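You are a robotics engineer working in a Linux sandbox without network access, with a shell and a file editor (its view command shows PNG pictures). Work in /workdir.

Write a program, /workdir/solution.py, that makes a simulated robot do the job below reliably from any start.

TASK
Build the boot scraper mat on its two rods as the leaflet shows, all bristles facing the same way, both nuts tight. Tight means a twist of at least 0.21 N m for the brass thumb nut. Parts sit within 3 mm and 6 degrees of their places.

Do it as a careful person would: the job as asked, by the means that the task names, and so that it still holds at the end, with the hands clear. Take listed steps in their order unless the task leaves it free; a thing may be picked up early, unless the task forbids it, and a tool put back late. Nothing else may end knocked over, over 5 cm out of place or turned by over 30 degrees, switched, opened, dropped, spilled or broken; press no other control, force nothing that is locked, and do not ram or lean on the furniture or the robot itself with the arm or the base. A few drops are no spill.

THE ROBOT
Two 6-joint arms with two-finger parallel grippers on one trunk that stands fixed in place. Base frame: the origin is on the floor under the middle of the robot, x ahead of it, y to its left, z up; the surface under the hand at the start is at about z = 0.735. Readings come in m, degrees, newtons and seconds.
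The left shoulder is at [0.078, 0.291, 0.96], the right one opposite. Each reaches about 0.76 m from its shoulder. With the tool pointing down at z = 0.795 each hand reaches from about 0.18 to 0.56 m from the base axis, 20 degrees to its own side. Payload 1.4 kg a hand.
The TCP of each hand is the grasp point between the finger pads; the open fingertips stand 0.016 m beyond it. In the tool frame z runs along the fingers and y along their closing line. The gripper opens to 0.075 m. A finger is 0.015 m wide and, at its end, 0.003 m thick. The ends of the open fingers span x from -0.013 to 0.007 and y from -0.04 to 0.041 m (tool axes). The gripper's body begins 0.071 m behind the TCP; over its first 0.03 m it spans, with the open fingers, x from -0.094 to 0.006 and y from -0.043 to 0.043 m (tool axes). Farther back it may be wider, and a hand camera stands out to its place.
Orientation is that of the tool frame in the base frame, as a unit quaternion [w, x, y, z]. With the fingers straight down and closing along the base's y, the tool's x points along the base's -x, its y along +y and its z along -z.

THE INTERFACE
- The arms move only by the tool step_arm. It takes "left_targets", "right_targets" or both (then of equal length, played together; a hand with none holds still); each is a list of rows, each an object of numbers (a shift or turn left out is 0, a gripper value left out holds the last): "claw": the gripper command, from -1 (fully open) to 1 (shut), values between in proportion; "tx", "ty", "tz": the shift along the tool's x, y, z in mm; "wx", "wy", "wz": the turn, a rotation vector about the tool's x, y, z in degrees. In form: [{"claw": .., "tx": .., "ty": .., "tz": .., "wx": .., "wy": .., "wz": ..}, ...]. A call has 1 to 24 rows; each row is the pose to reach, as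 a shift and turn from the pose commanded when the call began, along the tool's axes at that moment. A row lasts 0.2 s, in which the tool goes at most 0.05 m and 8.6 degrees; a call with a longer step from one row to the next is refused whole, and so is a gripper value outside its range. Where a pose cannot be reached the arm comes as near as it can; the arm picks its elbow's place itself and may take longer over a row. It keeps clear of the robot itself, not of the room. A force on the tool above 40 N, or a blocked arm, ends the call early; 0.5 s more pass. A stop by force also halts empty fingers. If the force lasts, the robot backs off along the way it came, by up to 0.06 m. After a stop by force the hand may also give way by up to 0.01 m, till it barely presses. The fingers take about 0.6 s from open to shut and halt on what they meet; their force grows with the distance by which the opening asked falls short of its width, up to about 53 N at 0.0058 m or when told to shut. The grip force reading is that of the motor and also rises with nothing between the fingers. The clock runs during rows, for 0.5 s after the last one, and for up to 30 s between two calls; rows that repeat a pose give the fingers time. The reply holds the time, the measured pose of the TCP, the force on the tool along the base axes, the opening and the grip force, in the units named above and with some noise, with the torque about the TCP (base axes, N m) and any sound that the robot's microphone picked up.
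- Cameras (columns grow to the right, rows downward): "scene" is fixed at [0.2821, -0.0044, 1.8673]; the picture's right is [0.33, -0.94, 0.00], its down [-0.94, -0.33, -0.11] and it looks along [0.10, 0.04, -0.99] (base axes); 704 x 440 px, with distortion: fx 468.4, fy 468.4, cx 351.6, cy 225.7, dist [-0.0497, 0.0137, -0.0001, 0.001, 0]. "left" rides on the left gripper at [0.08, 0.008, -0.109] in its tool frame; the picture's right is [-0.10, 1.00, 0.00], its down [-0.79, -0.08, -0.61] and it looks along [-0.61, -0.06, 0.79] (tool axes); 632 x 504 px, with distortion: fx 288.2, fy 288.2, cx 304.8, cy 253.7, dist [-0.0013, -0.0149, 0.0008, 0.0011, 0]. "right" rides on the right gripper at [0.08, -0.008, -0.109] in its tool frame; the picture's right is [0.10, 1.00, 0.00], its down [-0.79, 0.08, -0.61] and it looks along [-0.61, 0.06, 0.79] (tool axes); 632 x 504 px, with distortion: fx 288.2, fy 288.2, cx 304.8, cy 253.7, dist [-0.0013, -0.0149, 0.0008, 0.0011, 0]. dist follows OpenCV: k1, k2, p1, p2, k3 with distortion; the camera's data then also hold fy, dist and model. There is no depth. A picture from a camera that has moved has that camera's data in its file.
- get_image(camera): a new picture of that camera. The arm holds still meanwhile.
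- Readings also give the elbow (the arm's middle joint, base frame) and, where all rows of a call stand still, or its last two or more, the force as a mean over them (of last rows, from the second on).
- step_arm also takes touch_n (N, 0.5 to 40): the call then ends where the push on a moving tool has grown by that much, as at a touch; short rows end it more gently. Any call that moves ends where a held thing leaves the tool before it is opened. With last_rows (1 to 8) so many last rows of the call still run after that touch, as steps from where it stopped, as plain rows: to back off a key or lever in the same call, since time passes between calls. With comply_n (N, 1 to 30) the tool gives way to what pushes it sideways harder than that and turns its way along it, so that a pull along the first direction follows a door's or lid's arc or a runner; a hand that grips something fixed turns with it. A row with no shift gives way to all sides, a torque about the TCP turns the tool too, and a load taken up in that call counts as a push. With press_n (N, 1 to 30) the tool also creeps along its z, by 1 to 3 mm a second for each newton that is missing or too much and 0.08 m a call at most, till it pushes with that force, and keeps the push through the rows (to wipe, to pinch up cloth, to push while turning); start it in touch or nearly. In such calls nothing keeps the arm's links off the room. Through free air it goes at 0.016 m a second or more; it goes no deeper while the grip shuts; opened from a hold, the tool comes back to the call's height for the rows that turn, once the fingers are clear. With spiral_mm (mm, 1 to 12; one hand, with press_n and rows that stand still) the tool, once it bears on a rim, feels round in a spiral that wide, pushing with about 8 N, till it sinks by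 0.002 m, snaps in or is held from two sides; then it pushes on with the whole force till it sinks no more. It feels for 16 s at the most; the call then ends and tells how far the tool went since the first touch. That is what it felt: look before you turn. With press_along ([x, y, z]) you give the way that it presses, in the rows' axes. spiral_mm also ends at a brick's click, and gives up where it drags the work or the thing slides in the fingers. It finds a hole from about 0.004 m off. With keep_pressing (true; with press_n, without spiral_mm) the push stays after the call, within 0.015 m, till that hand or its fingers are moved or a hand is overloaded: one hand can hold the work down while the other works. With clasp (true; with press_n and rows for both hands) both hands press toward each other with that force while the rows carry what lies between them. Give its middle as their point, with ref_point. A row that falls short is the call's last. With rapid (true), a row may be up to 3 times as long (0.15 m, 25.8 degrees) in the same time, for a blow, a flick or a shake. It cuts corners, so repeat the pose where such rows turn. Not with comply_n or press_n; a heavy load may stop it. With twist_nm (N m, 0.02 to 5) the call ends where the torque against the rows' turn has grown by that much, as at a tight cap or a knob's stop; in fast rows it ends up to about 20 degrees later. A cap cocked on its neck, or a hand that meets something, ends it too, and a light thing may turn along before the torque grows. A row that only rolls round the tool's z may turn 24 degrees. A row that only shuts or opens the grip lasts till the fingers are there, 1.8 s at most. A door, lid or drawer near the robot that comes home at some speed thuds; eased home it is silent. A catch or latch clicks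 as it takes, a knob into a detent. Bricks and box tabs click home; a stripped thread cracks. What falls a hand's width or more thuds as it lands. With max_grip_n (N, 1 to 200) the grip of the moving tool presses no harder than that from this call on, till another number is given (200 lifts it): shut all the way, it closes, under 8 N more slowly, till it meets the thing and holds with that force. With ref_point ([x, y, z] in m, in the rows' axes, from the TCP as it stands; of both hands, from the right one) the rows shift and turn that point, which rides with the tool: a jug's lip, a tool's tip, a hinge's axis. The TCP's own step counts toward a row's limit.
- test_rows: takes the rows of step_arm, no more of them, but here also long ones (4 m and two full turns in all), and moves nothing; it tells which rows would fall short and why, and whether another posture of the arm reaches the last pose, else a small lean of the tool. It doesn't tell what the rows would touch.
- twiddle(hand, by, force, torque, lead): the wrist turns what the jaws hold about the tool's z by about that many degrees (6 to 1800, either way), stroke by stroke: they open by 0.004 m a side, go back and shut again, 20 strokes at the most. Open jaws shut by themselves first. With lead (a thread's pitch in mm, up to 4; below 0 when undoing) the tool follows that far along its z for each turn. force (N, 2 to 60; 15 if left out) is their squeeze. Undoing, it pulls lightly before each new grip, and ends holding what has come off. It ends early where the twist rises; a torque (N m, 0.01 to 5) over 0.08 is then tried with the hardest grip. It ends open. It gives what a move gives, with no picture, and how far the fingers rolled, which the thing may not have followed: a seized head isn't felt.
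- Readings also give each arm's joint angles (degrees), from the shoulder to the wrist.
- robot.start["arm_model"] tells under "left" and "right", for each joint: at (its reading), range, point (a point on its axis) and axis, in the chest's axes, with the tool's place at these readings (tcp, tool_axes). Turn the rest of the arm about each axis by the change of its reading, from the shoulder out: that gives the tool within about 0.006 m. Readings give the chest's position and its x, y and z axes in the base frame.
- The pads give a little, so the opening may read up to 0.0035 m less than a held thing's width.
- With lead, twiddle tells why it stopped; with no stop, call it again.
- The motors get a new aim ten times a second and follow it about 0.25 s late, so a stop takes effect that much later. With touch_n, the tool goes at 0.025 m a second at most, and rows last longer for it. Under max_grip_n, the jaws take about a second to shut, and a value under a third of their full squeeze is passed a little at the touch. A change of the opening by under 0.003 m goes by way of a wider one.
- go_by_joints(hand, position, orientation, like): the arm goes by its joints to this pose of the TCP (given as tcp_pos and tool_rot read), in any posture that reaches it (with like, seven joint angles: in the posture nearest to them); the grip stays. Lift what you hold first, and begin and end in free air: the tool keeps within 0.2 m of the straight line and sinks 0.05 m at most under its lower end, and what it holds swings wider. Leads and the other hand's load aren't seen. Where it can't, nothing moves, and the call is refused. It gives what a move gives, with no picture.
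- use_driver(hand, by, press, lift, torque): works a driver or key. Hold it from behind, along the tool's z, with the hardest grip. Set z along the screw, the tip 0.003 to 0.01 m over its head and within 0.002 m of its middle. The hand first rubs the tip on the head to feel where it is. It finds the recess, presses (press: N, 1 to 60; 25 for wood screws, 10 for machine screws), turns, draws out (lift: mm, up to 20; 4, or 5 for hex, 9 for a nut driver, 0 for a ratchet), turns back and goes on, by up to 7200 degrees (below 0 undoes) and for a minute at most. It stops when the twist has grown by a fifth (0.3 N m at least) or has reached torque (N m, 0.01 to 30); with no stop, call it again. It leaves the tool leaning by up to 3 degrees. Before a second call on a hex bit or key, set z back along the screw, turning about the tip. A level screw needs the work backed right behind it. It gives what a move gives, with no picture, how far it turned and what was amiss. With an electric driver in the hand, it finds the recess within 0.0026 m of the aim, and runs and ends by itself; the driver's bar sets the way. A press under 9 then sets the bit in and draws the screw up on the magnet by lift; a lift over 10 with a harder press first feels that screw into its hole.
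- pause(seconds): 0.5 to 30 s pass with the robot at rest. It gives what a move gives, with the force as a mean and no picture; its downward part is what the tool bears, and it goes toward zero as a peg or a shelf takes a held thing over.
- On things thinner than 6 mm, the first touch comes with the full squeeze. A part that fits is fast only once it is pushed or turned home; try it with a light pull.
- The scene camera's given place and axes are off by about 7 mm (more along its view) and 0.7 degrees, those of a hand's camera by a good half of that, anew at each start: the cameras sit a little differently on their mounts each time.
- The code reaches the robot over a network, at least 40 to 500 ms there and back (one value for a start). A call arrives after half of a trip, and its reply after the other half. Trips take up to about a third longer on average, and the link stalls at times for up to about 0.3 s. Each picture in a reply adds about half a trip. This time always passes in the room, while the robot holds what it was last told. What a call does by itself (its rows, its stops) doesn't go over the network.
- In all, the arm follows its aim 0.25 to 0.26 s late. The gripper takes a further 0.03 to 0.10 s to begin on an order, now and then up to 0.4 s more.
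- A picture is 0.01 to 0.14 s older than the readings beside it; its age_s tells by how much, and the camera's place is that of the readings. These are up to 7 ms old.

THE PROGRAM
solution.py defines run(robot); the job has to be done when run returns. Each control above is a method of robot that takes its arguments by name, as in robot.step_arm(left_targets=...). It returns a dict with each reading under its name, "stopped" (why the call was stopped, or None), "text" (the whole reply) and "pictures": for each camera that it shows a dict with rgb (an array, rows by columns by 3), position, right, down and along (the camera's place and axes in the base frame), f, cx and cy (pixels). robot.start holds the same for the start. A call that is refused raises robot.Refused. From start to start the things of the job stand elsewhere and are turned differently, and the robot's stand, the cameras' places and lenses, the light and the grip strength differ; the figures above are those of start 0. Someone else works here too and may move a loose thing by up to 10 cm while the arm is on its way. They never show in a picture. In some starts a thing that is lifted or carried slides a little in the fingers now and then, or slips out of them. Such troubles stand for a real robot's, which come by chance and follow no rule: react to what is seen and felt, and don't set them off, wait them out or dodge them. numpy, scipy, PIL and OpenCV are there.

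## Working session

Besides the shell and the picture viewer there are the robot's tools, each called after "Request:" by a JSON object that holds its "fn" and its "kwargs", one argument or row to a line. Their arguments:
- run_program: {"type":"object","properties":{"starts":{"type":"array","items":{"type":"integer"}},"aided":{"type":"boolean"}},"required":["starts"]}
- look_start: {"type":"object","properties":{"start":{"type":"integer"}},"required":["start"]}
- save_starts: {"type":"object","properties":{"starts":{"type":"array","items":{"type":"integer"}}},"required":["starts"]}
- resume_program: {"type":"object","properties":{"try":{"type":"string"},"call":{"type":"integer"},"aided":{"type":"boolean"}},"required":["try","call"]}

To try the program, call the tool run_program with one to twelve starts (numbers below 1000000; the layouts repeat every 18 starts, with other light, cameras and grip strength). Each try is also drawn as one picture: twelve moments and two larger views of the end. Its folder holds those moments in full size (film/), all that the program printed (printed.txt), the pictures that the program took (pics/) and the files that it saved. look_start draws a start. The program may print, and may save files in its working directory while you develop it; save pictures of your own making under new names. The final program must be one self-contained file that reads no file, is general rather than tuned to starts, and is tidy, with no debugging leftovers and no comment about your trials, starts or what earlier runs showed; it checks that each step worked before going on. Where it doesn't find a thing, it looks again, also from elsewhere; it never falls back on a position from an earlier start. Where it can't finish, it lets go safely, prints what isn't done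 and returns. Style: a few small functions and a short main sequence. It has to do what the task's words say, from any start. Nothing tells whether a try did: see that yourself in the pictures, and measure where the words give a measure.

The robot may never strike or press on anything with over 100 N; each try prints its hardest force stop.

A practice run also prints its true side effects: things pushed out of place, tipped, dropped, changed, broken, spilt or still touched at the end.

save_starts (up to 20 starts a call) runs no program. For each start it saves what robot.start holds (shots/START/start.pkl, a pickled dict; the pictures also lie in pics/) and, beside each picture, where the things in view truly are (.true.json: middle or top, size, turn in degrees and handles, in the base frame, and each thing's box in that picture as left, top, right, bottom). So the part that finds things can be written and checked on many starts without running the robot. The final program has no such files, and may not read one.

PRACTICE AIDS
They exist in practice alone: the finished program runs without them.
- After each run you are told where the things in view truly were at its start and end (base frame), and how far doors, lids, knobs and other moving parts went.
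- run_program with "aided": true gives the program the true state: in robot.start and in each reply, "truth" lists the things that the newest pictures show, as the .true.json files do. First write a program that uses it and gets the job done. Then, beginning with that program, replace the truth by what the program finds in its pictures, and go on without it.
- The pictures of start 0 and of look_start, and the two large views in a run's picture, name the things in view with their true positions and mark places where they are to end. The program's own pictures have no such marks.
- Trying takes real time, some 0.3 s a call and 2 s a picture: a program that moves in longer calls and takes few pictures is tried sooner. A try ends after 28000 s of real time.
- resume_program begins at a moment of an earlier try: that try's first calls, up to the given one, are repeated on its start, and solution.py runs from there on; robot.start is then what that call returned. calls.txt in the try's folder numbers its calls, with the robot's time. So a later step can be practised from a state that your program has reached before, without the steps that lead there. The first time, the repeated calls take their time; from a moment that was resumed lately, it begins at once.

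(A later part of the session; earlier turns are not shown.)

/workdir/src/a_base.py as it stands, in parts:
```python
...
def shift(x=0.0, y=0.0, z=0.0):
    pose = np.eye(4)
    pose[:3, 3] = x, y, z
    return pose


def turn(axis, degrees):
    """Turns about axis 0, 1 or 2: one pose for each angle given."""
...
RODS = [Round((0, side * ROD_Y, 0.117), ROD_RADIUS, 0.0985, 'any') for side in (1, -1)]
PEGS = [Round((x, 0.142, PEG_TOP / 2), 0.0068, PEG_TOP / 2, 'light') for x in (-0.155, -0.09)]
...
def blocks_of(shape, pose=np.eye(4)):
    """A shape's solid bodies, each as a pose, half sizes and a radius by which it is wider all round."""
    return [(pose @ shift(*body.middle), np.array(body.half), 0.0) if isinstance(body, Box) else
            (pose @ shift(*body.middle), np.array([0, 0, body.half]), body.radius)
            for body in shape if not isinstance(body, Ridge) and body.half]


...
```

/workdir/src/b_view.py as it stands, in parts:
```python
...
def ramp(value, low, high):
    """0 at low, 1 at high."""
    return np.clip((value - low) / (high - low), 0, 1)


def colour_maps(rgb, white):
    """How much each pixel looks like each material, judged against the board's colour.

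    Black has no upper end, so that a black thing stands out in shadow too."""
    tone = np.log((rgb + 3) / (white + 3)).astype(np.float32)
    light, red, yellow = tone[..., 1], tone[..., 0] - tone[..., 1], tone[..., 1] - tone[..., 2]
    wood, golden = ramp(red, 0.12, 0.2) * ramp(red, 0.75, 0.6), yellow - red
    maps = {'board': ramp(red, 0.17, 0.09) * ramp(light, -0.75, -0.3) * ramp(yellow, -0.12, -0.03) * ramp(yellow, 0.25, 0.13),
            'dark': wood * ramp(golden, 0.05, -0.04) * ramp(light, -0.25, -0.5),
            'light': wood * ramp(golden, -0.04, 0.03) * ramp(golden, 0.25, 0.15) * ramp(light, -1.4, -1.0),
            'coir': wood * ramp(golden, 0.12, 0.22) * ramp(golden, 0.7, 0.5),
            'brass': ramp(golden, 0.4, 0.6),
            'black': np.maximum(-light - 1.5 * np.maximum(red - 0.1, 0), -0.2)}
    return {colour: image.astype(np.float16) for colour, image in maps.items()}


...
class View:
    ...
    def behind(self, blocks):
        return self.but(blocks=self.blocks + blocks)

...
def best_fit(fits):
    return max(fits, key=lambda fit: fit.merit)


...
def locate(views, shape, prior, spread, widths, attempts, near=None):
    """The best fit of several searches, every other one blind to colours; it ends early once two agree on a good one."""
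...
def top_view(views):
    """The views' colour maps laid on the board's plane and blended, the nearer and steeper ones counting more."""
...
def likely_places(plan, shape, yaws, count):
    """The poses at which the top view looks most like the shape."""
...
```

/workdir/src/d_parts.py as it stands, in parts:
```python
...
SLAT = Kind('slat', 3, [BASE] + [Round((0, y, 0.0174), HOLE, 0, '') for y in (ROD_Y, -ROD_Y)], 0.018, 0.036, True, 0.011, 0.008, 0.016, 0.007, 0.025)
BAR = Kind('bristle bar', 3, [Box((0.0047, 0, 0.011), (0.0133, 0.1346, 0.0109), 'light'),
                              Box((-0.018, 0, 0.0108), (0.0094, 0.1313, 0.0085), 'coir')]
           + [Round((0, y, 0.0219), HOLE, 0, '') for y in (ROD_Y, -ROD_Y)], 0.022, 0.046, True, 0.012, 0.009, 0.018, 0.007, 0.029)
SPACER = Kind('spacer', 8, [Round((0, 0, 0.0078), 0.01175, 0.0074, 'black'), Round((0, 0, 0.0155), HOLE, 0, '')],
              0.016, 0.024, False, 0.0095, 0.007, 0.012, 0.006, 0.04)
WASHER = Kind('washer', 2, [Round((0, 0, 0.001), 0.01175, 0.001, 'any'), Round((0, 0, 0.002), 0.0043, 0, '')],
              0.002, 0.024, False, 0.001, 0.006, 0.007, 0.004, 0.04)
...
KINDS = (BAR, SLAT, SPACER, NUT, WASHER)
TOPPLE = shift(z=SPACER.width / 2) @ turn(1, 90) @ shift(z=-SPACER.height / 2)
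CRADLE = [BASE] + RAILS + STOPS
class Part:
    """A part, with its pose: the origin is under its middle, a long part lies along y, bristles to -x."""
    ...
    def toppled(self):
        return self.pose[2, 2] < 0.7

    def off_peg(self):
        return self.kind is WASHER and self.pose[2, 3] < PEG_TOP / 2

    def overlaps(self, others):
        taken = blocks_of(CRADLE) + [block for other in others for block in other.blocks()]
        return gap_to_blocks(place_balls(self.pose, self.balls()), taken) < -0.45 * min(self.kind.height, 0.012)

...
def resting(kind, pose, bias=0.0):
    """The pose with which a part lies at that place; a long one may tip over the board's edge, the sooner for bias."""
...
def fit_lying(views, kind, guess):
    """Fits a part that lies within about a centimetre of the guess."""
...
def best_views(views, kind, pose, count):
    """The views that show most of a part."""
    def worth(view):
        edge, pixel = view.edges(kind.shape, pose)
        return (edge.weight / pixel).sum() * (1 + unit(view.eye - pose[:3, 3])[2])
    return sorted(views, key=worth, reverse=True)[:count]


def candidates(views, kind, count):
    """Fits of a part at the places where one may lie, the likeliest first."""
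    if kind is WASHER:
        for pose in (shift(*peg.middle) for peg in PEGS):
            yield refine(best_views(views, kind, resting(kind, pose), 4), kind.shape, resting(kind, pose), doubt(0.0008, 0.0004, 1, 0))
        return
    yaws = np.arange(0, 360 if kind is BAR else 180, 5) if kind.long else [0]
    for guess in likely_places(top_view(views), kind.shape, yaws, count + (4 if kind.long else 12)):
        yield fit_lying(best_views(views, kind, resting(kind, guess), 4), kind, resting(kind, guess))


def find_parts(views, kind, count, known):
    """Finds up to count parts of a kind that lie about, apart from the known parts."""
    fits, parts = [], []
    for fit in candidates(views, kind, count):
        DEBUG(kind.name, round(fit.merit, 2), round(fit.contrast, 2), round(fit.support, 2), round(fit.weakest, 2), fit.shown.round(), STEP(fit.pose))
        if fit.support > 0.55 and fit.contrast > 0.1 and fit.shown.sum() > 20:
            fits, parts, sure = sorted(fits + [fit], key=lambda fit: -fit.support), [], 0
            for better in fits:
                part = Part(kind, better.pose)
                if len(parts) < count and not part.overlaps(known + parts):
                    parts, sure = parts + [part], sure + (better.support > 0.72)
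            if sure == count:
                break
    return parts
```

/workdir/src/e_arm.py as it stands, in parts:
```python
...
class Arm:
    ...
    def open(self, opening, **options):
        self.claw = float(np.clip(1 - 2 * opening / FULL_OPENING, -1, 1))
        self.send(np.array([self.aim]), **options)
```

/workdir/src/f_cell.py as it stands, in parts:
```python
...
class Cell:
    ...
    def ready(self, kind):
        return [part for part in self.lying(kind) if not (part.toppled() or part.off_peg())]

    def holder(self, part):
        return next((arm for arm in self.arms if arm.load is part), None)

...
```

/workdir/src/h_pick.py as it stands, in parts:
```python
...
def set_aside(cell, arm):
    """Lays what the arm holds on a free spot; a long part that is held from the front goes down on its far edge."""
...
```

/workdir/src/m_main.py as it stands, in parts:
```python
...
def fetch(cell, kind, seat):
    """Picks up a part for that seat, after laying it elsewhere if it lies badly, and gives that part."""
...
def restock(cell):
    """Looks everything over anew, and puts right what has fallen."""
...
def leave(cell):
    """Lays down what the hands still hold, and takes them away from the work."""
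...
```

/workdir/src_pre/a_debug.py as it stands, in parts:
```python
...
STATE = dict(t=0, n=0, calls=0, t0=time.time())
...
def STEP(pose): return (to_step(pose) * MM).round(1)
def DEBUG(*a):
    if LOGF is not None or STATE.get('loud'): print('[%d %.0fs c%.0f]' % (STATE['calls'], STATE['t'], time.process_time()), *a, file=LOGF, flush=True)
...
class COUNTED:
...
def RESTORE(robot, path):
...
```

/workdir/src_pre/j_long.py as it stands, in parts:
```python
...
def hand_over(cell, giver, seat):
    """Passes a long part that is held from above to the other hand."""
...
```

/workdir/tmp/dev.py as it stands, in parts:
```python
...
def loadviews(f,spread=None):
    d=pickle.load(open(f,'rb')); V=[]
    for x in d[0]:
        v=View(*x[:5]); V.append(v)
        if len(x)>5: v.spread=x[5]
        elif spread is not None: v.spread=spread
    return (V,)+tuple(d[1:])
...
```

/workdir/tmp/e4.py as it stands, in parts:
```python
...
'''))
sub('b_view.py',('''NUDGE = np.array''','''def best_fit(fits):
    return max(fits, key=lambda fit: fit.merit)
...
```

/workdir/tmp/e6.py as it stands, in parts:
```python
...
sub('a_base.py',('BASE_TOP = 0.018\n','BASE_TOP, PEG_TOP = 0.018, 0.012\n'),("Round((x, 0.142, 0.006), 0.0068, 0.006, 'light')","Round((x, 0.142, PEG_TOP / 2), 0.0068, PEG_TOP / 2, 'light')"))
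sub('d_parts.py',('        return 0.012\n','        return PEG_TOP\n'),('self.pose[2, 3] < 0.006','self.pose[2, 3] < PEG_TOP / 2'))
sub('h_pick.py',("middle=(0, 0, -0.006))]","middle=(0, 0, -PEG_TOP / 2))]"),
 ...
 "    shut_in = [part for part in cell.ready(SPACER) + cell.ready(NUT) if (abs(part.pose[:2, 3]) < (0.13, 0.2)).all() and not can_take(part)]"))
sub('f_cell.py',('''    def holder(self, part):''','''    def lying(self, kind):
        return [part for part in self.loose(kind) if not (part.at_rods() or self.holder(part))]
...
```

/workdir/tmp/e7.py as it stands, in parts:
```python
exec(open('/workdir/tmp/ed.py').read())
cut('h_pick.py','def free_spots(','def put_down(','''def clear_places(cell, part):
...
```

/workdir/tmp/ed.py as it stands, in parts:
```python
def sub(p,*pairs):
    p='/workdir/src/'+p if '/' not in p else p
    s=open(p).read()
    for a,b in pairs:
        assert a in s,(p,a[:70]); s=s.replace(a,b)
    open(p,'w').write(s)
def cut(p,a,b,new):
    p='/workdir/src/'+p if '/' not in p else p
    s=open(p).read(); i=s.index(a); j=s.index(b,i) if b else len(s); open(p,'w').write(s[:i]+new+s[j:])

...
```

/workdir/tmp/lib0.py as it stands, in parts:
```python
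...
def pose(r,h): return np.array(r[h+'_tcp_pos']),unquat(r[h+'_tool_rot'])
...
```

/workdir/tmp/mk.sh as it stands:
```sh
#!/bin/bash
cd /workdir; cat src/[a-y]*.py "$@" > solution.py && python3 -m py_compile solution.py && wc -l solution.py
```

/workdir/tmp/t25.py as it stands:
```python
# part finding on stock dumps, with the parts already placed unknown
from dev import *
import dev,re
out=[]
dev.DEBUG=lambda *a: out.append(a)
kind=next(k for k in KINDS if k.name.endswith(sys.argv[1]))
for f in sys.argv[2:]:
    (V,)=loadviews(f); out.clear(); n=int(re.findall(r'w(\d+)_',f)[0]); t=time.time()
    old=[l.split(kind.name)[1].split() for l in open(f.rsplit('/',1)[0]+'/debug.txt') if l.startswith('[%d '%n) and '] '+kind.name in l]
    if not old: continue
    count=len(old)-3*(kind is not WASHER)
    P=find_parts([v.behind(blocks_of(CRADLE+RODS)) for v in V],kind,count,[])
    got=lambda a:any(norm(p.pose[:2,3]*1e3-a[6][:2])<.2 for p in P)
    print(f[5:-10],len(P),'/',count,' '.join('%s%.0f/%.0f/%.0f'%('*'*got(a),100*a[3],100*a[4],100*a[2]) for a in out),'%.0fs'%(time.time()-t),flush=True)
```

View /workdir/tmp/a.png

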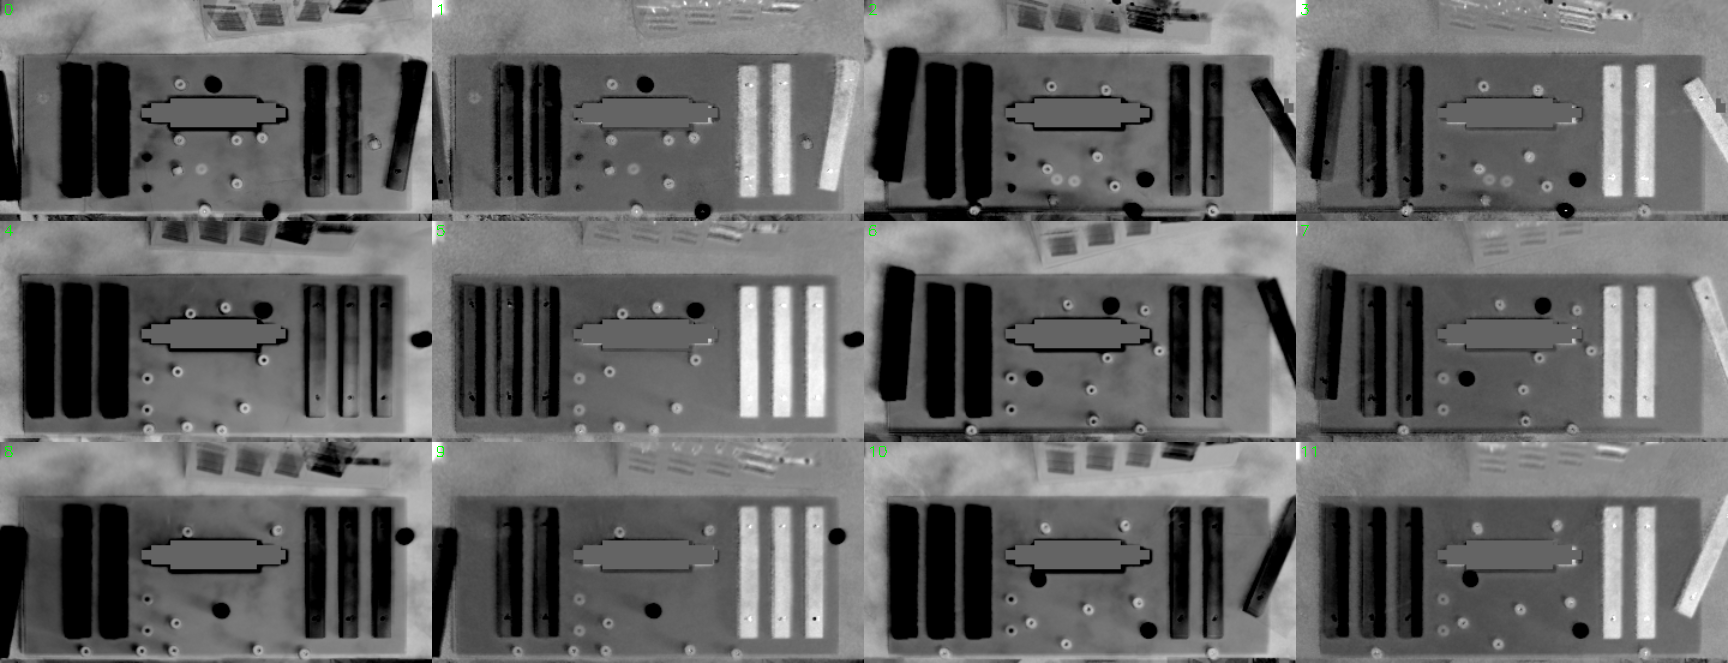

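```bash
cd /workdir && cat > tmp/e8.py <<'EOF'
exec(open('/workdir/tmp/ed.py').read())
sub('b_view.py',("            'brass': ramp(golden, 0.4, 0.6),\n","            'brass': ramp(golden, 0.4, 0.6),\n            'steel': ramp(yellow, 0, -0.12),\n"))
cut('d_parts.py','def candidates(','def find_parts(','''def candidates(views, kind, count):
    """Fits of a part at the places where one may lie, the likeliest first."""
    yaws = np.arange(0, 360 if kind is BAR else 180, 5) if kind.long else [0]
    shape = [kind.shape[0]._replace(colour='steel')] if kind is WASHER else kind.shape
    guesses = [shift(*peg.middle) for peg in PEGS if kind is WASHER]
    for guess in guesses + likely_places(top_view(views), shape, yaws, count + (4 if kind.long else 12)):
        guess = resting(kind, guess)
        near = best_views(views, kind, guess, 4)
        fit = fit_lying(near, kind, guess)
        if kind is SPACER and fit.support < 0.7 and fit.contrast > 0.3:
            fit = best_fit([fit] + [locate(near, shape, guess @ turn(2, yaw) @ TOPPLE, np.diag([0.0005, 0.003, 0.003, 12, 0.5, 0.5]), (4, 2), 2)
                                    for yaw in range(0, 180, 30)])
        yield fit


''')
EOF
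python3 tmp/e8.py; cat > tmp/t38.py <<'EOF'
from dev import *
import dev,re
out=[]
dev.DEBUG=lambda *a: out.append(a)
kind=next(k for k in KINDS if k.name.endswith(sys.argv[1]))
for f in sys.argv[3:]:
    (V,)=loadviews(f); out.clear(); t=time.time()
    P=find_parts([v.behind(blocks_of(CRADLE+RODS)) for v in V],kind,int(sys.argv[2]),[])
    got=lambda a:any(norm(p.pose[:2,3]*1e3-a[6][:2])<.2 for p in P)
    print(f[5:-4],len(P),' '.join('%s%.0f/%.0f/%.0f%s'%('*'*got(a),100*a[3],100*a[4],100*a[2],('T'*(norm(a[6][3:5])>30)+'(%.0f,%.0f,%.0f)'%tuple(a[6][:3])) if norm(a[6][3:5])>30 or kind is not SPACER else '') for a in out if a[3]>.42),'%.0fs'%(time.time()-t),flush=True)
EOF
(OMP_NUM_THREADS=1 python3 tmp/t38.py spacer 8 runs/016*/w*_fallen.pkl runs/014_start38/w1*_stock.pkl runs/014_start4[689]/w3[24]_stock.pkl; OMP_NUM_THREADS=1 python3 tmp/t38.py spacer 1 runs/014_start38/w[789]*_stock.pkl)  > tmp/o1.txt 2>&1 & OMP_NUM_THREADS=1 python3 tmp/t38.py washer 2 runs/016*/w*_fallen.pkl runs/01[456]*/w[345]?_stock.pkl > tmp/o2.txt 2>&1; wait; cat tmp/o1.txt tmp/o2.txt
```

```text
Traceback (most recent call last):
  File "/workdir/tmp/t38.py", line 10, in <module>
    print(f[5:-4],len(P),' '.join('%s%.0f/%.0f/%.0f%s'%('*'*got(a),100*a[3],100*a[4],100*a[2],('T'*(norm(a[6][3:5])>30)+'(%.0f,%.0f,%.0f)'%tuple(a[6][:3])) if norm(a[6][3:5])>30 or kind is not SPACER else '') for a in out if a[3]>.42),'%.0fs'%(time.time()-t),flush=True)
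                         ~~~~~~~~^^^^^^^^^^^^^^^^^^^^^^^^^^^^^^^^^^^^^^^^^^^^^^^^^^^^^^^^^^^^^^^^^^^^^^^^^^^^^^^^^^^^^^^^^^^^^^^^^^^^^^^^^^^^^^^^^^^^^^^^^^^^^^^^^^^^^^^^^^^^^^^^^^^^^^^^^^^^^^^^^^^^^^^^^^^^^^^^^^^^^^^^^^^^^^^^^^^^^^^^^
  File "/workdir/tmp/t38.py", line 10, in <genexpr>
    print(f[5:-4],len(P),' '.join('%s%.0f/%.0f/%.0f%s'%('*'*got(a),100*a[3],100*a[4],100*a[2],('T'*(norm(a[6][3:5])>30)+'(%.0f,%.0f,%.0f)'%tuple(a[6][:3])) if norm(a[6][3:5])>30 or kind is not SPACER else '') for a in out if a[3]>.42),'%.0fs'%(time.time()-t),flush=True)
                                                                                               ~~~^^~~~~~~~~~~~~~~~~~~~
TypeError: can't multiply sequence by non-int of type 'numpy.bool'
Traceback (most recent call last):
  File "/workdir/tmp/t38.py", line 10, in <module>
    print(f[5:-4],len(P),' '.join('%s%.0f/%.0f/%.0f%s'%('*'*got(a),100*a[3],100*a[4],100*a[2],('T'*(norm(a[6][3:5])>30)+'(%.0f,%.0f,%.0f)'%tuple(a[6][:3])) if norm(a[6][3:5])>30 or kind is not SPACER else '') for a in out if a[3]>.42),'%.0fs'%(time.time()-t),flush=True)
                         ~~~~~~~~^^^^^^^^^^^^^^^^^^^^^^^^^^^^^^^^^^^^^^^^^^^^^^^^^^^^^^^^^^^^^^^^^^^^^^^^^^^^^^^^^^^^^^^^^^^^^^^^^^^^^^^^^^^^^^^^^^^^^^^^^^^^^^^^^^^^^^^^^^^^^^^^^^^^^^^^^^^^^^^^^^^^^^^^^^^^^^^^^^^^^^^^^^^^^^^^^^^^^^^^^
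  File "/workdir/tmp/t38.py", line 10, in <genexpr>
    print(f[5:-4],len(P),' '.join('%s%.0f/%.0f/%.0f%s'%('*'*got(a),100*a[3],100*a[4],100*a[2],('T'*(norm(a[6][3:5])>30)+'(%.0f,%.0f,%.0f)'%tuple(a[6][:3])) if norm(a[6][3:5])>30 or kind is not SPACER else '') for a in out if a[3]>.42),'%.0fs'%(time.time()-t),flush=True)
                                                                                               ~~~^^~~~~~~~~~~~~~~~~~~~
TypeError: can't multiply sequence by non-int of type 'numpy.bool'
Traceback (most recent call last):
  File "/workdir/tmp/t38.py", line 10, in <module>
    print(f[5:-4],len(P),' '.join('%s%.0f/%.0f/%.0f%s'%('*'*got(a),100*a[3],100*a[4],100*a[2],('T'*(norm(a[6][3:5])>30)+'(%.0f,%.0f,%.0f)'%tuple(a[6][:3])) if norm(a[6][3:5])>30 or kind is not SPACER else '') for a in out if a[3]>.42),'%.0fs'%(time.time()-t),flush=True)
                         ~~~~~~~~^^^^^^^^^^^^^^^^^^^^^^^^^^^^^^^^^^^^^^^^^^^^^^^^^^^^^^^^^^^^^^^^^^^^^^^^^^^^^^^^^^^^^^^^^^^^^^^^^^^^^^^^^^^^^^^^^^^^^^^^^^^^^^^^^^^^^^^^^^^^^^^^^^^^^^^^^^^^^^^^^^^^^^^^^^^^^^^^^^^^^^^^^^^^^^^^^^^^^^^^^
  File "/workdir/tmp/t38.py", line 10, in <genexpr>
    print(f[5:-4],len(P),' '.join('%s%.0f/%.0f/%.0f%s'%('*'*got(a),100*a[3],100*a[4],100*a[2],('T'*(norm(a[6][3:5])>30)+'(%.0f,%.0f,%.0f)'%tuple(a[6][:3])) if norm(a[6][3:5])>30 or kind is not SPACER else '') for a in out if a[3]>.42),'%.0fs'%(time.time()-t),flush=True)
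                                                                                               ~~~^^~~~~~~~~~~~~~~~~~~~
TypeError: can't multiply sequence by non-int of type 'numpy.bool'
```

```bash
cd /workdir && sed -i "s/'T'\*(norm(a\[6\]\[3:5\])>30)/'T'*int(norm(a[6][3:5])>30)/" tmp/t38.py && (OMP_NUM_THREADS=1 python3 tmp/t38.py spacer 8 runs/016*/w*_fallen.pkl runs/014_start38/w1*_stock.pkl runs/014_start4[689]/w3[24]_stock.pkl; OMP_NUM_THREADS=1 python3 tmp/t38.py spacer 1 runs/014_start38/w[789]*_stock.pkl)  > tmp/o1.txt 2>&1 & cd /workdir; sleep 1; OMP_NUM_THREADS=1 python3 tmp/t38.py washer 2 runs/016*/w*_fallen.pkl runs/01[456]*/w[345]?_stock.pkl > tmp/o2.txt 2>&1; wait; cat tmp/o1.txt tmp/o2.txt | cut -c1-260
```

```text
016_start37/w112_fallen 8 *82/79/77 *87/86/81 *94/90/86 *86/82/82 *92/91/90 *87/83/88T(-109,81,12) *86/77/81T(-60,-340,12) *96/94/57 11s
016_start48/w107_fallen 8 *86/82/86 *91/86/66 *94/89/80 *95/92/80 *92/91/79 *82/77/89T(-179,48,12) *92/88/84 *95/91/56 6s
014_start38/w101_stock 8 *87/84/84 *91/88/83 *96/95/88 *85/83/86 *94/88/83 *88/85/85 *84/78/80T(52,176,12) *92/88/63 6s
014_start38/w132_stock 8 *95/93/85 *89/88/84 *96/94/85 *82/74/82 *78/74/76 *80/76/83 *91/87/88T(39,168,12) *93/92/69 5s
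014_start38/w162_stock 8 *96/94/85 *97/93/85 *97/95/88 *95/93/90 *92/89/87 *97/94/82 *86/83/81T(39,168,12) *96/94/70 6s
014_start38/w192_stock 8 *89/87/82 *91/87/81 *93/82/77 *87/81/81 *84/80/84 *80/74/84 *82/77/74T(39,168,12) *96/93/64 7s
014_start46/w34_stock 8 *92/84/84 *94/89/88 *84/76/70 *93/80/77 *84/81/74 *88/84/66 *62/60/48 *73/71/43 58/52/35T(57,-358,12) 45/43/25 18s
014_start48/w32_stock 8 *92/88/69 *94/87/81 *85/82/84 *85/83/78 *93/91/89 *76/73/59 *74/70/50 *65/60/48T(-202,-283,12) 47/45/29T(-132,-125,12) 20s
014_start49/w32_stock 8 *87/76/78 *88/82/87 *85/82/77 *82/81/70 *67/57/71 *92/90/81 *79/77/59 *82/79/57 17s
014_start38/w727_stock 1 *70/68/66T(39,168,12) 15s
014_start38/w754_stock 0 44/36/52T(-222,-598,0) 50/37/47T(39,167,12) 16s
014_start38/w781_stock 1 *73/64/69T(39,168,12) 4s
014_start38/w808_stock 1 *70/57/74T(39,168,12) 45/42/15 45/35/20 13s
014_start38/w851_stock 1 *75/71/62T(39,165,12) 4s
014_start38/w877_stock 1 *68/44/49T(-111,-619,0) 48/35/47T(-217,-72,12) 44/34/38T(38,164,12) 43/36/24 17s
014_start38/w916_stock 1 *72/62/67T(39,165,12) 14s
016_start37/w112_fallen 2 44/37/86(-49,-98,0) *56/55/88(-54,-44,0) 47/44/93(-144,-45,-0) 51/47/86(-205,22,0) 53/44/92(63,73,0) 46/35/86(-54,75,0) *84/79/71(-115,28,0) 13s
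016_start48/w107_fallen 2 44/43/76(-150,142,12) 43/37/60(-91,140,12) 49/46/94(-88,-38,-0) 56/54/87(51,-56,0) 59/58/87(-200,-278,1) 60/50/93(-149,-74,1) 54/52/93(58,58,0) *75/72/73(-141,8,0) 44/41/95(-113,67,0) *81/75/83(-137,45,0) 11s
014_start37/w32_stock 2 *79/76/78(-155,142,12) *75/70/76(-90,142,12) 1s
014_start38/w37_stock 2 *80/74/63(-155,142,12) *83/80/64(-90,142,12) 2s
014_start39/w42_stock 2 *81/78/54(-155,142,12) 61/54/55(-90,142,12) 46/35/87(-198,136,0) 51/51/97(-130,-29,-0) 60/58/97(-189,-40,0) 55/54/81(59,-74,0) 55/52/94(-99,-94,0) 61/53/95(60,-118,0) *72/70/97(65,154,0) 8s
014_start41/w39_stock 2 *89/82/82(-155,142,12) *90/74/70(-90,142,12) 1s
014_start42/w32_stock 2 63/50/63(-155,142,12) 69/63/68(-90,143,12) 54/52/97(-96,-122,0) 48/36/90(-111,-20,0) *71/66/88(65,72,0) 64/40/96(-138,101,0) *86/82/88(70,-99,0) 60/53/97(-183,27,0) 52/50/93(-201,-278,0) 51/45/92(-201,281,0) 45/36/60(193,-79,-12) 46/40/
014_start46/w34_stock 2 *72/67/68(-156,141,12) *74/73/64(-90,142,12) 56/38/97(-60,-77,0) 51/45/97(-120,-54,0) 52/47/88(55,68,0) 48/45/94(57,-21,0) 53/47/87(-200,-242,-0) 13s
014_start48/w32_stock 2 56/53/56(-154,142,12) *66/62/61(-89,142,12) 50/40/92(-88,-38,0) 44/39/96(-113,67,0) 55/49/94(-149,-74,0) 54/40/90(54,-57,0) *58/57/92(59,58,0) 46/43/80(-196,219,-0) 13s
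014_start49/w32_stock 2 *69/66/67(-155,142,12) *64/60/58(-90,142,12) 50/36/92(-32,-166,0) 53/40/92(-48,-58,0) 49/39/93(-115,-26,0) 54/54/96(65,24,-0) 47/45/86(-198,225,0) 55/37/96(53,-137,-0) 14s
014_start51/w33_stock 2 *72/67/63(-154,142,12) 61/54/64(-89,142,12) 61/59/95(55,-129,0) 52/50/94(-195,-89,0) 52/50/92(-139,80,0) *64/62/94(-197,154,0) 56/54/92(-203,-185,0) 14s
014_start52/w32_stock 2 *63/60/67(-155,142,12) 58/51/63(-90,143,12) 49/49/67(-186,-640,-12) 58/39/90(-49,-23,0) 51/40/91(-49,-82,0) 59/57/94(63,-151,0) 56/54/94(-48,128,0) 45/33/95(-179,-4,0) 53/51/93(66,-18,0) *64/61/96(-2,340,0) 46/41/90(-197,216,0) 13s
015_start37/w34_stock 2 *76/73/74(-155,142,12) *79/76/66(-90,142,12) 1s
015_start48/w34_stock 2 *62/59/59(-154,142,12) *62/57/60(-90,142,12) 44/34/92(-89,-38,0) 48/39/96(-149,-74,0) 54/37/96(-113,67,0) 46/42/90(51,-56,-0) 46/46/85(-190,76,0) 53/49/95(59,58,0) 46/44/92(-200,-276,0) 13s
016_start37/w32_stock 2 *78/71/71(-155,142,12) *82/75/80(-90,142,12) 2s
016_start48/w35_stock 2 *77/67/67(-154,142,12) *76/73/58(-89,142,12) 1s
```

```bash
cd /workdir && cat > tmp/e9.py <<'EOF'
exec(open('/workdir/tmp/ed.py').read())
cut('d_parts.py','def find_parts(',None,'''def find_parts(views, kind, count, known):
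    """Finds up to count parts of a kind that lie about, apart from the known parts.

    A fit has to be borne out better for a part that has fallen, and less well for a washer on its peg."""
    margins, parts = {}, []
    for fit in candidates(views, kind, count):
        DEBUG(kind.name, round(fit.merit, 2), round(fit.contrast, 2), round(fit.support, 2), round(fit.weakest, 2), fit.shown.round(), STEP(fit.pose))
        new = Part(kind, fit.pose)
        margin = min(fit.support, fit.weakest + 0.17) - (0.66 if new.fallen() else 0.5 if kind is WASHER else 0.55)
        if margin > 0 and fit.contrast > 0.1 and fit.shown.sum() > 20:
            margins[new], parts = margin, []
            for part in sorted(margins, key=margins.get, reverse=True):
                if len(parts) < count and not part.overlaps(known + parts):
                    parts.append(part)
            if len(parts) == count and (kind is WASHER or margins[parts[-1]] > 0.15):
                break
    return parts
''')
sub('d_parts.py',('''    def overlaps(self, others):''','''    def fallen(self):
        return self.toppled() or self.off_peg()

    def overlaps(self, others):'''))
sub('f_cell.py',("if not (part.toppled() or part.off_peg())]","if not part.fallen()]"))
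sub('/workdir/tmp/t25.py',("'*'*got(a)","'*'*int(got(a))"),("for a in out),","for a in out if a[3]>.45),"))
EOF
python3 tmp/e9.py; (for k in bar nut; do OMP_NUM_THREADS=1 python3 tmp/t25.py $k runs/014*/w[1-5]*_stock.pkl runs/014_start4[12]/w[6-9]*_stock.pkl; echo; done) > tmp/o1.txt 2>&1 & cd /workdir; OMP_NUM_THREADS=1 python3 tmp/t25.py slat runs/014*/w[1-5]*_stock.pkl runs/014_start4[12]/w[6-9]*_stock.pkl > tmp/o2.txt 2>&1; wait; cat tmp/o1.txt tmp/o2.txt | cut -c1-200
```

```text
014_start37/w32 3 / 3 *90/86/85 *91/90/82 *83/79/86 5s
014_start38/w101 3 / 3 *85/81/75 *85/74/79 *88/78/64 4s
014_start38/w132 3 / 3 *82/80/80 *87/83/85 *86/81/81 4s
014_start38/w162 3 / 3 *82/80/81 *95/93/86 *86/82/75 4s
014_start38/w192 3 / 3 *81/78/75 *93/86/86 *93/90/73 3s
014_start38/w37 3 / 3 *92/90/82 *86/83/75 *86/83/80 5s
014_start39/w42 3 / 3 *85/80/73 *90/87/82 *75/70/73 5s
014_start41/w39 3 / 3 *91/90/77 *88/86/76 *88/86/70 5s
014_start42/w32 3 / 3 *88/86/76 *86/83/79 *92/91/77 5s
014_start46/w34 3 / 3 *87/86/82 *82/81/74 *74/69/74 4s
014_start48/w316 2 / 2 *81/77/81 *84/81/80 3s
014_start48/w32 3 / 3 *85/82/70 *79/77/80 *83/82/72 5s
014_start48/w599 1 / 1 *83/73/77 2s
014_start49/w32 3 / 3 *92/90/82 *83/80/79 *88/86/79 4s
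014_start49/w541 1 / 1 *79/74/78 2s
014_start51/w33 3 / 3 *76/71/83 *89/88/69 *82/79/76 4s
014_start52/w32 3 / 3 *86/85/70 *83/78/84 *77/73/85 4s
014_start42/w94 3 / 3 *91/88/76 *86/82/82 *86/81/73 4s

Traceback (most recent call last):
  File "/workdir/tmp/t25.py", line 12, in <module>
    P=find_parts([v.behind(blocks_of(CRADLE+RODS)) for v in V],kind,count,[])
  File "/workdir/src/d_parts.py", line 133, in find_parts
    if len(parts) == count and (kind is WASHER or margins[parts[-1]] > 0.15):
                                                          ~~~~~^^^^
IndexError: list index out of range

014_start37/w32 3 / 3 *98/95/84 *96/95/86 *93/91/90 3s
014_start38/w101 3 / 3 *99/96/75 *97/95/69 *89/87/64 3s
014_start38/w132 3 / 3 *94/91/80 *95/91/73 *85/83/65 3s
014_start38/w162 3 / 3 *98/97/82 *96/94/80 *91/86/65 3s
014_start38/w192 3 / 3 *94/91/80 *95/93/80 *92/90/70 3s
014_start38/w37 3 / 3 *93/91/91 *99/98/92 *94/92/88 3s
014_start39/w42 3 / 3 *96/93/83 *97/94/69 *96/94/76 3s
014_start41/w39 3 / 3 *98/95/78 *96/94/78 *98/94/71 3s
014_start42/w32 3 / 3 *98/93/88 *99/96/86 *86/77/86 4s
014_start46/w34 3 / 3 *95/90/90 *91/88/82 *88/87/77 3s
014_start48/w316 2 / 2 *93/91/89 *98/96/89 2s
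014_start48/w32 3 / 3 *98/95/86 *99/96/89 *96/91/89 3s
014_start48/w599 2 / 2 *95/89/59 *91/88/63 2s
014_start49/w32 3 / 3 *89/84/77 *92/83/85 *90/77/80 3s
014_start49/w541 0 / -1 89/87/59 5s
014_start51/w33 3 / 3 *98/96/79 *95/94/84 *96/94/82 3s
014_start52/w32 3 / 3 *97/95/87 *94/91/87 *89/87/86 3s
014_start42/w94 3 / 3 *98/96/69 *98/96/79 *96/93/69 3s
```

```bash
cd /workdir && OMP_NUM_THREADS=1 python3 tmp/t38.py nut 2 runs/014*/w[345]?_stock.pkl | cut -c1-150; cat > tmp/z4.py <<'EOF'


def run(robot):
    cell = RESTORE(COUNTED(robot), '/workdir/runs/016_start37/state113.pkl' if robot.start['t'] > 262 else '/workdir/runs/016_start48/state108.pkl')
    for k in range(2):
        try: restock(cell)
        except Failed as f: print('restock', f)
        print([(p.kind.name, STEP(p.pose)) for p in cell.parts if p.fallen()], len(cell.parts))
        if not any(p.fallen() for p in cell.parts): break
    for kind in (BAR, SLAT):
        try:
            seat = shift(z=0.1)
            part = fetch(cell, kind, seat); arm = cell.holder(part)
            hand_over(cell, arm, seat); set_aside(cell, arm.other); print(STEP(part.pose))
        except Failed as f: print(f)
    leave(cell)
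    print('end', STATE['calls'], round(STATE['t']), round(time.time() - STATE['t0']))
EOF
tmp/mk.sh tmp/z4.py
```

```text
014_start37/w32_stock 2 *90/85/75(61,4,0) *78/73/88(-201,-115,0) 1s
014_start38/w37_stock 2 *80/77/87(-160,-26,-0) *92/90/81(-90,-144,0) 1s
014_start39/w42_stock 2 *87/82/88(-64,-2,1) *81/78/80(-189,41,0) 1s
014_start41/w39_stock 2 *88/84/76(51,-100,0) *92/91/54(-6,-440,-12) 2s
014_start42/w32_stock 2 *80/77/84(-47,85,0) *82/80/78(-155,-144,1) 1s
014_start46/w34_stock 2 *86/82/79(-176,-21,0) *83/81/81(-64,43,0) 1s
014_start48/w32_stock 2 *81/76/89(-200,-113,0) *79/76/74(-136,-138,0) 1s
014_start49/w32_stock 2 *81/79/72(62,-66,0) *82/79/79(-90,92,0) 1s
014_start51/w33_stock 2 *76/71/88(-113,-13,0) *85/80/71(42,-395,0) 1s
014_start52/w32_stock 2 *75/72/81(52,-80,0) *84/79/79(-184,-133,0) 1s
2044 solution.py
```

Request:
{"fn": "resume_program", "kwargs": {
  "try": "016_start37",
  "call": 113,
  "aided": false
}}

```text
start 37: the program ran to its end; ended at 985 s after 248 calls; force stops 0; side effects: none; picture: runs/017_start37/film.png
truly, at the start (base frame, m): coir bristle bar middle [0.441, 0.224, 0.758], turned 0.0 degrees; black spacer middle [0.428, -0.082, 0.755], turned 124.0 degrees; black spacer middle [0.278, 0.037, 0.755], turned -57.0 degrees; dark wooden slat middle [0.442, -0.195, 0.756], turned 0.0 degrees; black spacer middle [0.372, -0.136, 0.755], turned 101.0 degrees; black spacer middle [0.423, 0.09, 0.755], turned -126.0 degrees; coir bristle bar middle [0.441, 0.301, 0.758], turned 0.0 degrees; black spacer middle [0.539, 0.088, 0.755], turned 30.0 degrees; black spacer middle [0.31, 0.117, 0.755], turned -25.0 degrees; dark wooden slat middle [0.442, -0.265, 0.756], turned 0.0 degrees; black spacer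 middle [0.333, -0.03, 0.755], turned -18.0 degrees; black spacer middle [0.423, -0.029, 0.755], turned -57.0 degrees; coir bristle bar middle [0.43, 0.461, 0.746], turned -172.0 degrees; dark wooden slat middle [0.454, -0.383, 0.756], turned 170.0 degrees; wide washer middle [0.321, 0.157, 0.76], turned 90.0 degrees; wide washer middle [0.386, 0.157, 0.76], turned 90.0 degrees
truly, at the end (base frame, m): coir bristle bar middle [0.441, 0.224, 0.758], turned 0.0 degrees; black spacer middle [0.278, 0.037, 0.755], turned -57.0 degrees; dark wooden slat middle [0.442, -0.195, 0.756], turned 0.0 degrees; black spacer middle [0.319, 0.094, 0.755], turned 159.0 degrees; coir bristle bar middle [0.535, 0.251, 0.791], turned -64.0 degrees; black spacer middle [0.552, 0.011, 0.755], turned 64.0 degrees; dark wooden slat middle [0.446, -0.265, 0.756], turned 0.0 degrees; black spacer middle [0.333, -0.03, 0.755], turned -18.0 degrees; black spacer middle [0.378, -0.027, 0.755], turned -17.0 degrees; coir bristle bar middle [0.43, 0.461, 0.746], turned -172.0 degrees; dark wooden slat middle [0.454, -0.383, 0.756], turned 170.0 degrees; brass thumb nut middle [0.362, 0.021, 0.755], turned -1.0 degrees
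restock a spacer is not where it was
[('washer', array([-174.8,  155.7,   -0.1,   -0. ,   -0. ,   -0. ]))] 17
[('washer', array([-170.4,  159. ,    0.4,   -0. ,    0.1,    0. ]))] 17
there is no room for the bristle bar on the board
no free way for the right arm
end 361 984 1177
```

```bash
cd /workdir; grep -v " send \|settle\|show\|fix \|\] slat\|\] bristle" runs/017_start37/debug.txt | awk '!(/\] (spacer|washer|nut) / && $7<0.55)' | cut -c1-150 | head -120
```

```text
[140 336s c13] spacer 0.86 0.9 0.94 0.92 [66. 66. 66. 66.] [-143.4  -44.9    0.4    0.2   -0.2    0. ]
[140 336s c14] spacer 0.66 0.76 0.85 0.8 [66. 65. 66. 66.] [-48.6 -97.1   0.1   0.1  -0.1   0. ]
[140 336s c14] spacer 0.79 0.78 0.93 0.92 [66. 66. 66. 66.] [-53.5  75.    0.1   0.1  -0.1  -0. ]
[140 336s c14] spacer 0.74 0.76 0.91 0.87 [65. 66. 66. 64.] [-53.6 -44.    0.1   0.1  -0.2  -0. ]
[140 336s c15] spacer 0.91 0.95 0.96 0.94 [66. 66. 66. 66.] [62.5 73.1  0.   0.  -0.2 -0. ]
[140 336s c18] spacer 0.68 0.93 0.81 0.75 [50. 66. 66. 50.] [-124.    76.7   12.   -13.2   89.3   13.3]
[140 336s c18] spacer 0.7 0.64 0.93 0.89 [66. 66. 66. 66.] [-198.3   22.2    0.3    0.2   -0.1   -0. ]
[140 336s c22] spacer 0.59 0.81 0.77 0.71 [66. 50. 66. 42.] [ -60.2 -340.4   11.3  -81.    61.3   80.6]
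[140 336s c37] spacer 0.39 0.57 0.67 0.59 [42. 41.  0.  0.] [  92.9 -401.4   12.1    3.8   89.9   -3.8]
[140 336s c40] nut 0.73 0.84 0.87 0.83 [62. 62. 62. 62.] [61.5  3.8  0.4 -0.  -0.1 -0. ]
[140 336s c41] nut 0.62 0.88 0.77 0.74 [60. 62. 62. 62.] [-201.6 -115.4    0.5   -0.1   -0.1   -0. ]
[140 336s c45] washer 0.53 0.7 0.76 0.71 [48. 48. 48. 48.] [-115.    28.2    0.2   -0.1   -0.    -0. ]
[140 336s c54] stock [('bristle bar', 3), ('slat', 3), ('spacer', 8), ('nut', 2), ('washer', 1)]
[140 336s c54] pick left spacer 8.1 [-124.    76.7   12.   -13.2   89.3   13.3] tool z [ 0.66  0.2  -0.72] 0.041999999999999996
[144 374s c54] lying spacer 0.71 0.93 0.8 [50.] [ 0.5 -4.  -2.3  0.2  0.5  0. ]
[147 379s c54] at grasp [ 1.5 -0.1  0.2  0.1 -0.1  0.2] dz -1.2
[148 380s c54] closed spacer 0.023 51.0
[153 395s c55] put down [-154.2   83.5    0.    -0.    -0.  -109. ] [-0.2 -0.7  0.3  0.   0.  -0.3]
[155 400s c55] pick right spacer 8.0 [ -60.2 -340.4   11.3  -81.    61.3   80.6] tool z [ 0.19 -0.67 -0.72] 0.041999999999999996
[160 408s c55] lying spacer 0.48 0.89 0.72 [62.6] [ 0.  -0.3  1.3 -1.  -0.7  0. ]
[161 411s c55] at grasp [ 1.9 -0.6  0.6 -0.2  0.  -0.1] dz -1.8
[162 412s c55] closed spacer 0.0229 50.6
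[169 434s c56] put down [-126.5 -105.6    0.     0.     0.    61.2] [ 0.7  1.2  0.2  0.  -0.1 -0.1]
[171 438s c56] pick left washer 5.7 [-115.    28.2    0.2   -0.1   -0.    -0. ] tool z [ 0. -0. -1.] 0.041999999999999996
[177 456s c57] lying washer 0.65 0.88 0.8 [48.] [-1.  -3.   2.1 -0.   0.  -0. ]
[178 458s c57] at grasp [-0.6 -0.4  0.8  0.2 -0.   0.1] dz -0.8
[179 460s c57] closed washer 0.0225 50.7
[183 470s c57] put down [-155.  142.   12.    0.    0.  -70.] [-1.6 -1.6  4.6 -0.1  0.2 -0.2]
[211 537s c71] spacer 0.72 0.78 0.88 0.86 [65. 66. 62. 66.] [-53.4  75.    0.3   0.2  -0.1  -0. ]
[211 537s c71] spacer 0.79 0.86 0.9 0.88 [66. 66. 53. 66.] [-143.3  -44.9    0.4    0.1   -0.2   -0. ]
[211 537s c71] spacer 0.88 0.93 0.95 0.92 [66. 66. 66. 66.] [62.4 72.9  0.3  0.2 -0.1 -0. ]
[211 537s c72] spacer 0.64 0.87 0.79 0.76 [66. 66. 66. 66.] [-157.2   78.5    0.5    0.1   -0.2   -0. ]
[211 537s c72] spacer 0.68 0.78 0.84 0.84 [66. 66. 66. 62.] [-48.5 -97.    0.1   0.1  -0.1   0. ]
[211 537s c72] spacer 0.73 0.78 0.89 0.85 [66. 65. 66. 66.] [-53.6 -44.    0.2   0.1  -0.2  -0. ]
[211 537s c72] spacer 0.82 0.87 0.92 0.91 [64. 66. 66. 66.] [-121.6  -98.3    0.1   -0.1   -0.1    0. ]
[211 537s c73] spacer 0.72 0.61 0.95 0.93 [66. 66. 66. 66.] [-198.3   22.1    0.5    0.2   -0.1    0. ]
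[211 537s c74] nut 0.74 0.79 0.89 0.86 [62. 62. 62. 62.] [61.3  3.9  0.4  0.1 -0.1  0. ]
[211 537s c74] nut 0.76 0.84 0.9 0.86 [62. 62. 62. 62.] [-201.6 -115.2    0.6    0.     0.     0. ]
[211 537s c86] washer 0.6 0.84 0.79 0.69 [48. 48. 48. 48.] [-174.8  155.7   -0.1   -0.    -0.    -0. ]
[211 537s c87] washer 0.36 0.76 0.55 0.55 [22. 20.  5. 17.] [ 89.4 478.1 -11.9   0.   -0.    0. ]
[211 537s c87] stock [('bristle bar', 3), ('slat', 3), ('spacer', 8), ('nut', 2), ('washer', 1)]
[211 537s c90] pick right nut 7.9 [61.3  3.9  0.4  0.1 -0.1  0. ] tool z [ 0.65  0.24 -0.72] 0.0475
[216 576s c90] lying nut 0.65 0.88 0.79 [67.] [-1.  -0.1  1.1  0.  -0.1  0. ]
[217 578s c90] at grasp [-1.2 -0.1 -2.4  0.1  0.2 -0. ] dz 2.6
[218 580s c90] closed nut 0.0288 51.1
[223 591s c90] put down [-113.7   10.6    0.     0.     0.   -26.7] [-0.9 -2.6  2.6 -0.4 -0.1  0.4]
[225 596s c91] pick right spacer 7.8 [-53.6 -44.    0.2   0.1  -0.2  -0. ] tool z [ 0.69  0.12 -0.72] 0.041999999999999996
[229 602s c91] lying spacer 0.63 0.82 0.72 [66.] [-0.1  1.2 -0.1 -0.  -0.2 -0. ]
[230 605s c91] at grasp [ 0.5 -0.4 -0.6 -0.1  0.1 -0. ] dz 0.1
[231 606s c91] closed spacer 0.0226 50.9
[235 616s c91] put down [-98.1 -40.1   0.    0.    0.   41.1] [-0.9  0.8 -1.   0.1 -0.1  0.1]
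[237 620s c92] pick left spacer 7.8 [62.4 72.9  0.3  0.2 -0.1 -0. ] tool z [ 0.33  0.27 -0.9 ] 0.041999999999999996
[242 635s c93] lying spacer 0.02 0.07 0.05 [66.] [-7.7  0.7 -1.9 -0.  -0.  -0. ]
[267 691s c108] spacer 0.66 0.84 0.81 0.78 [66. 65. 66. 66.] [-143.3  -45.     0.2    0.1   -0.    -0. ]
[267 691s c111] spacer 0.67 0.73 0.85 0.83 [66. 66. 66. 66.] [-53.3  75.1   0.    0.3  -0.1   0. ]
[267 691s c112] spacer 0.77 0.78 0.92 0.89 [66. 66. 66. 66.] [-48.7 -96.9   0.1   0.1  -0.1   0. ]
[267 691s c112] spacer 0.74 0.92 0.85 0.81 [66. 66. 66. 66.] [75.9 -4.7 -0.1  0.1 -0.   0. ]
[267 691s c113] spacer 0.66 0.86 0.81 0.77 [66. 66. 66. 39.] [-121.6  -98.3    0.1   -0.1   -0.1    0. ]
[267 691s c113] spacer 0.56 0.78 0.74 0.73 [66. 66. 65. 66.] [-157.1   78.3    0.1    0.    -0.    -0. ]
[267 691s c114] spacer 0.6 0.84 0.79 0.68 [66. 66. 66. 66.] [-98.7 -42.    0.    0.    0.2  -0. ]
[267 691s c114] spacer 0.63 0.6 0.89 0.83 [66. 66. 42. 66.] [-198.    22.     0.3    0.     0.1    0. ]
[267 691s c115] nut 0.6 0.85 0.76 0.75 [62. 62. 62. 62.] [-114.1    6.1    0.2   -0.     0.     0. ]
[267 691s c116] nut 0.56 0.73 0.77 0.72 [62. 62.  0.  0.] [-201.6 -115.1   -0.    -0.     0.    -0. ]
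[267 691s c120] washer 0.6 0.76 0.8 0.74 [48. 48. 48. 48.] [-174.7  155.3   -0.1    0.1   -0.    -0. ]
[267 691s c127] washer 0.37 0.7 0.59 0.57 [32. 30.  0.  0.] [ 86.5 491.6 -12.1   0.    0.    0. ]
[267 691s c129] stock [('bristle bar', 3), ('slat', 3), ('spacer', 8), ('nut', 2), ('washer', 1)]
[267 691s c129] pick left washer 5.3 [-174.7  155.3   -0.1    0.1   -0.    -0. ] tool z [ 0.  0. -1.] 0.041999999999999996
[271 729s c129] lying washer 0.69 0.88 0.81 [48.] [-0.1 -0.9  1.3 -0.   0.   0. ]
[272 732s c129] at grasp [ 0.7 -1.2  2.5  0.2 -0.1  0. ] dz -2.5
[273 734s c129] closed washer 0.0219 50.9
[277 745s c129] put down [-155.  142.   12.    0.    0.  -80.] [-2.4 -0.9  4.7 -0.2  0.1  0.1]
[305 808s c143] spacer 0.77 0.8 0.92 0.88 [66. 65. 66. 66.] [-53.5  75.2   0.1   0.2  -0.2  -0. ]
[305 808s c143] spacer 0.75 0.82 0.89 0.87 [66. 66. 66. 66.] [-143.5  -44.8    0.1    0.    -0.1   -0. ]
[305 808s c143] spacer 0.66 0.77 0.85 0.79 [66. 66. 66. 66.] [-48.6 -97.    0.2   0.   -0.1  -0. ]
[305 808s c143] spacer 0.83 0.91 0.92 0.9 [66. 66. 66. 66.] [76.  -4.5 -0.1  0.1 -0.1 -0. ]
[305 808s c144] spacer 0.81 0.84 0.94 0.9 [66. 66. 42. 66.] [-157.4   78.8    0.3    0.2   -0.1   -0. ]
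[305 808s c145] spacer 0.67 0.85 0.81 0.79 [65. 66. 66. 66.] [-121.6  -98.3    0.4    0.1   -0.2    0. ]
[305 808s c145] spacer 0.65 0.82 0.8 0.79 [66. 66. 65. 66.] [-98.7 -42.    0.3   0.1   0.1  -0. ]
[305 808s c157] spacer 0.52 0.4 0.89 0.86 [66. 66. 34. 66.] [-198.5   22.3    0.4    0.1   -0.1    0. ]
[305 808s c159] nut 0.61 0.84 0.76 0.75 [62. 62. 62. 48.] [-114.2    6.2    0.2    0.    -0.    -0. ]
[305 808s c159] nut 0.49 0.44 0.84 0.78 [61. 62. 62. 48.] [-202.  -115.4    0.    -0.1   -0.     0. ]
[305 808s c163] washer 0.54 0.64 0.78 0.76 [48. 48. 48. 10.] [-170.4  159.     0.4   -0.     0.1    0. ]
[305 808s c170] stock [('bristle bar', 3), ('slat', 3), ('spacer', 8), ('nut', 2), ('washer', 1)]
[305 808s c172] pick right spacer 7.8 [-48.6 -97.    0.2   0.   -0.1  -0. ] tool z [ 0.69  0.12 -0.72] 0.041999999999999996
[310 850s c173] lying spacer 0.59 0.76 0.69 [66.] [-1.5  1.8 -0.6  0.1 -0.3 -0. ]
[311 853s c173] at grasp [ 1.4 -1.   0.2 -0.2  0.3  0.1] dz -1.1
[312 855s c173] closed spacer 0.0223 51.4
[316 868s c173] put down [-105.9   66.     0.     0.     0.    97.9] [ 0.3  0.3  0.7  0.  -0.  -0.1]
[318 872s c174] pick left spacer 7.8 [-53.5  75.2   0.1   0.2  -0.2  -0. ] tool z [ 0.69  0.12 -0.72] 0.041999999999999996
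[324 888s c175] lying spacer 0.64 0.71 0.66 [66.] [ 0.9 -3.2 -0.5 -0.  -0.2  0. ]
[325 891s c175] at grasp [ 1.8  0.8 -0.4 -0.2  0.2  0.3] dz -1.0
[326 892s c175] closed spacer 0.0222 51.1
[331 906s c175] put down [-161.6    3.6    0.    -0.    -0.  -142.9] [ 0.8 -0.9  0.3  0.   0.2 -0.2]
[333 910s c175] pick left bristle bar 7.8 [-35.3 291.    0.1   0.   -0.1  90.1] tool z [ 0.26  0.   -0.97] 0.064
[338 923s c176] lying bristle bar 0.66 0.74 0.68 [60.8] [-1.4 -0.  -0.7  0.1 -0.1 -0.3]
[339 926s c176] at grasp [ 0.3  0.7  0.1 -0.1 -0.3 -0. ] dz -0.2
[340 928s c176] closed bristle bar 0.0448 50.8
[341 930s c176] meeting left [ -5.  -56.4  20.1 119.2 119.1 -16.2] 0 [ -8.8   1.9  11.  -64.3  76.6 -76.6] 24 [ 25.6 224.1  97.5 -21.3  10.7  36.2]
[347 944s c178] held bristle bar 0.49 [0.76 0.69] 0.71 [57. 51.] [-1.1  0.8  1.6  0.1  0.2  0.3] sd [0.5 0.7 0.4 0.1 0.8 0.1] tilt [ 3.6 22.2]
[348 950s c178] at side [ 1.7 -5.  -1.   0.6  0.2  0.6]
[349 952s c178] closed bristle bar 0.0214 51.1
[351 955s c179] pick right slat 7.8 [ -23.6 -400.    -0.9   -0.1   -0.    79.8] tool z [ 0.26 -0.05 -0.97] 0.05399999999999999
[357 971s c180] put down [-21.3 284.8  11.6 -30.8  31.6  84.5] [-5.5 -1.7 17.4 -0.4 -1.7 -0.2]
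```

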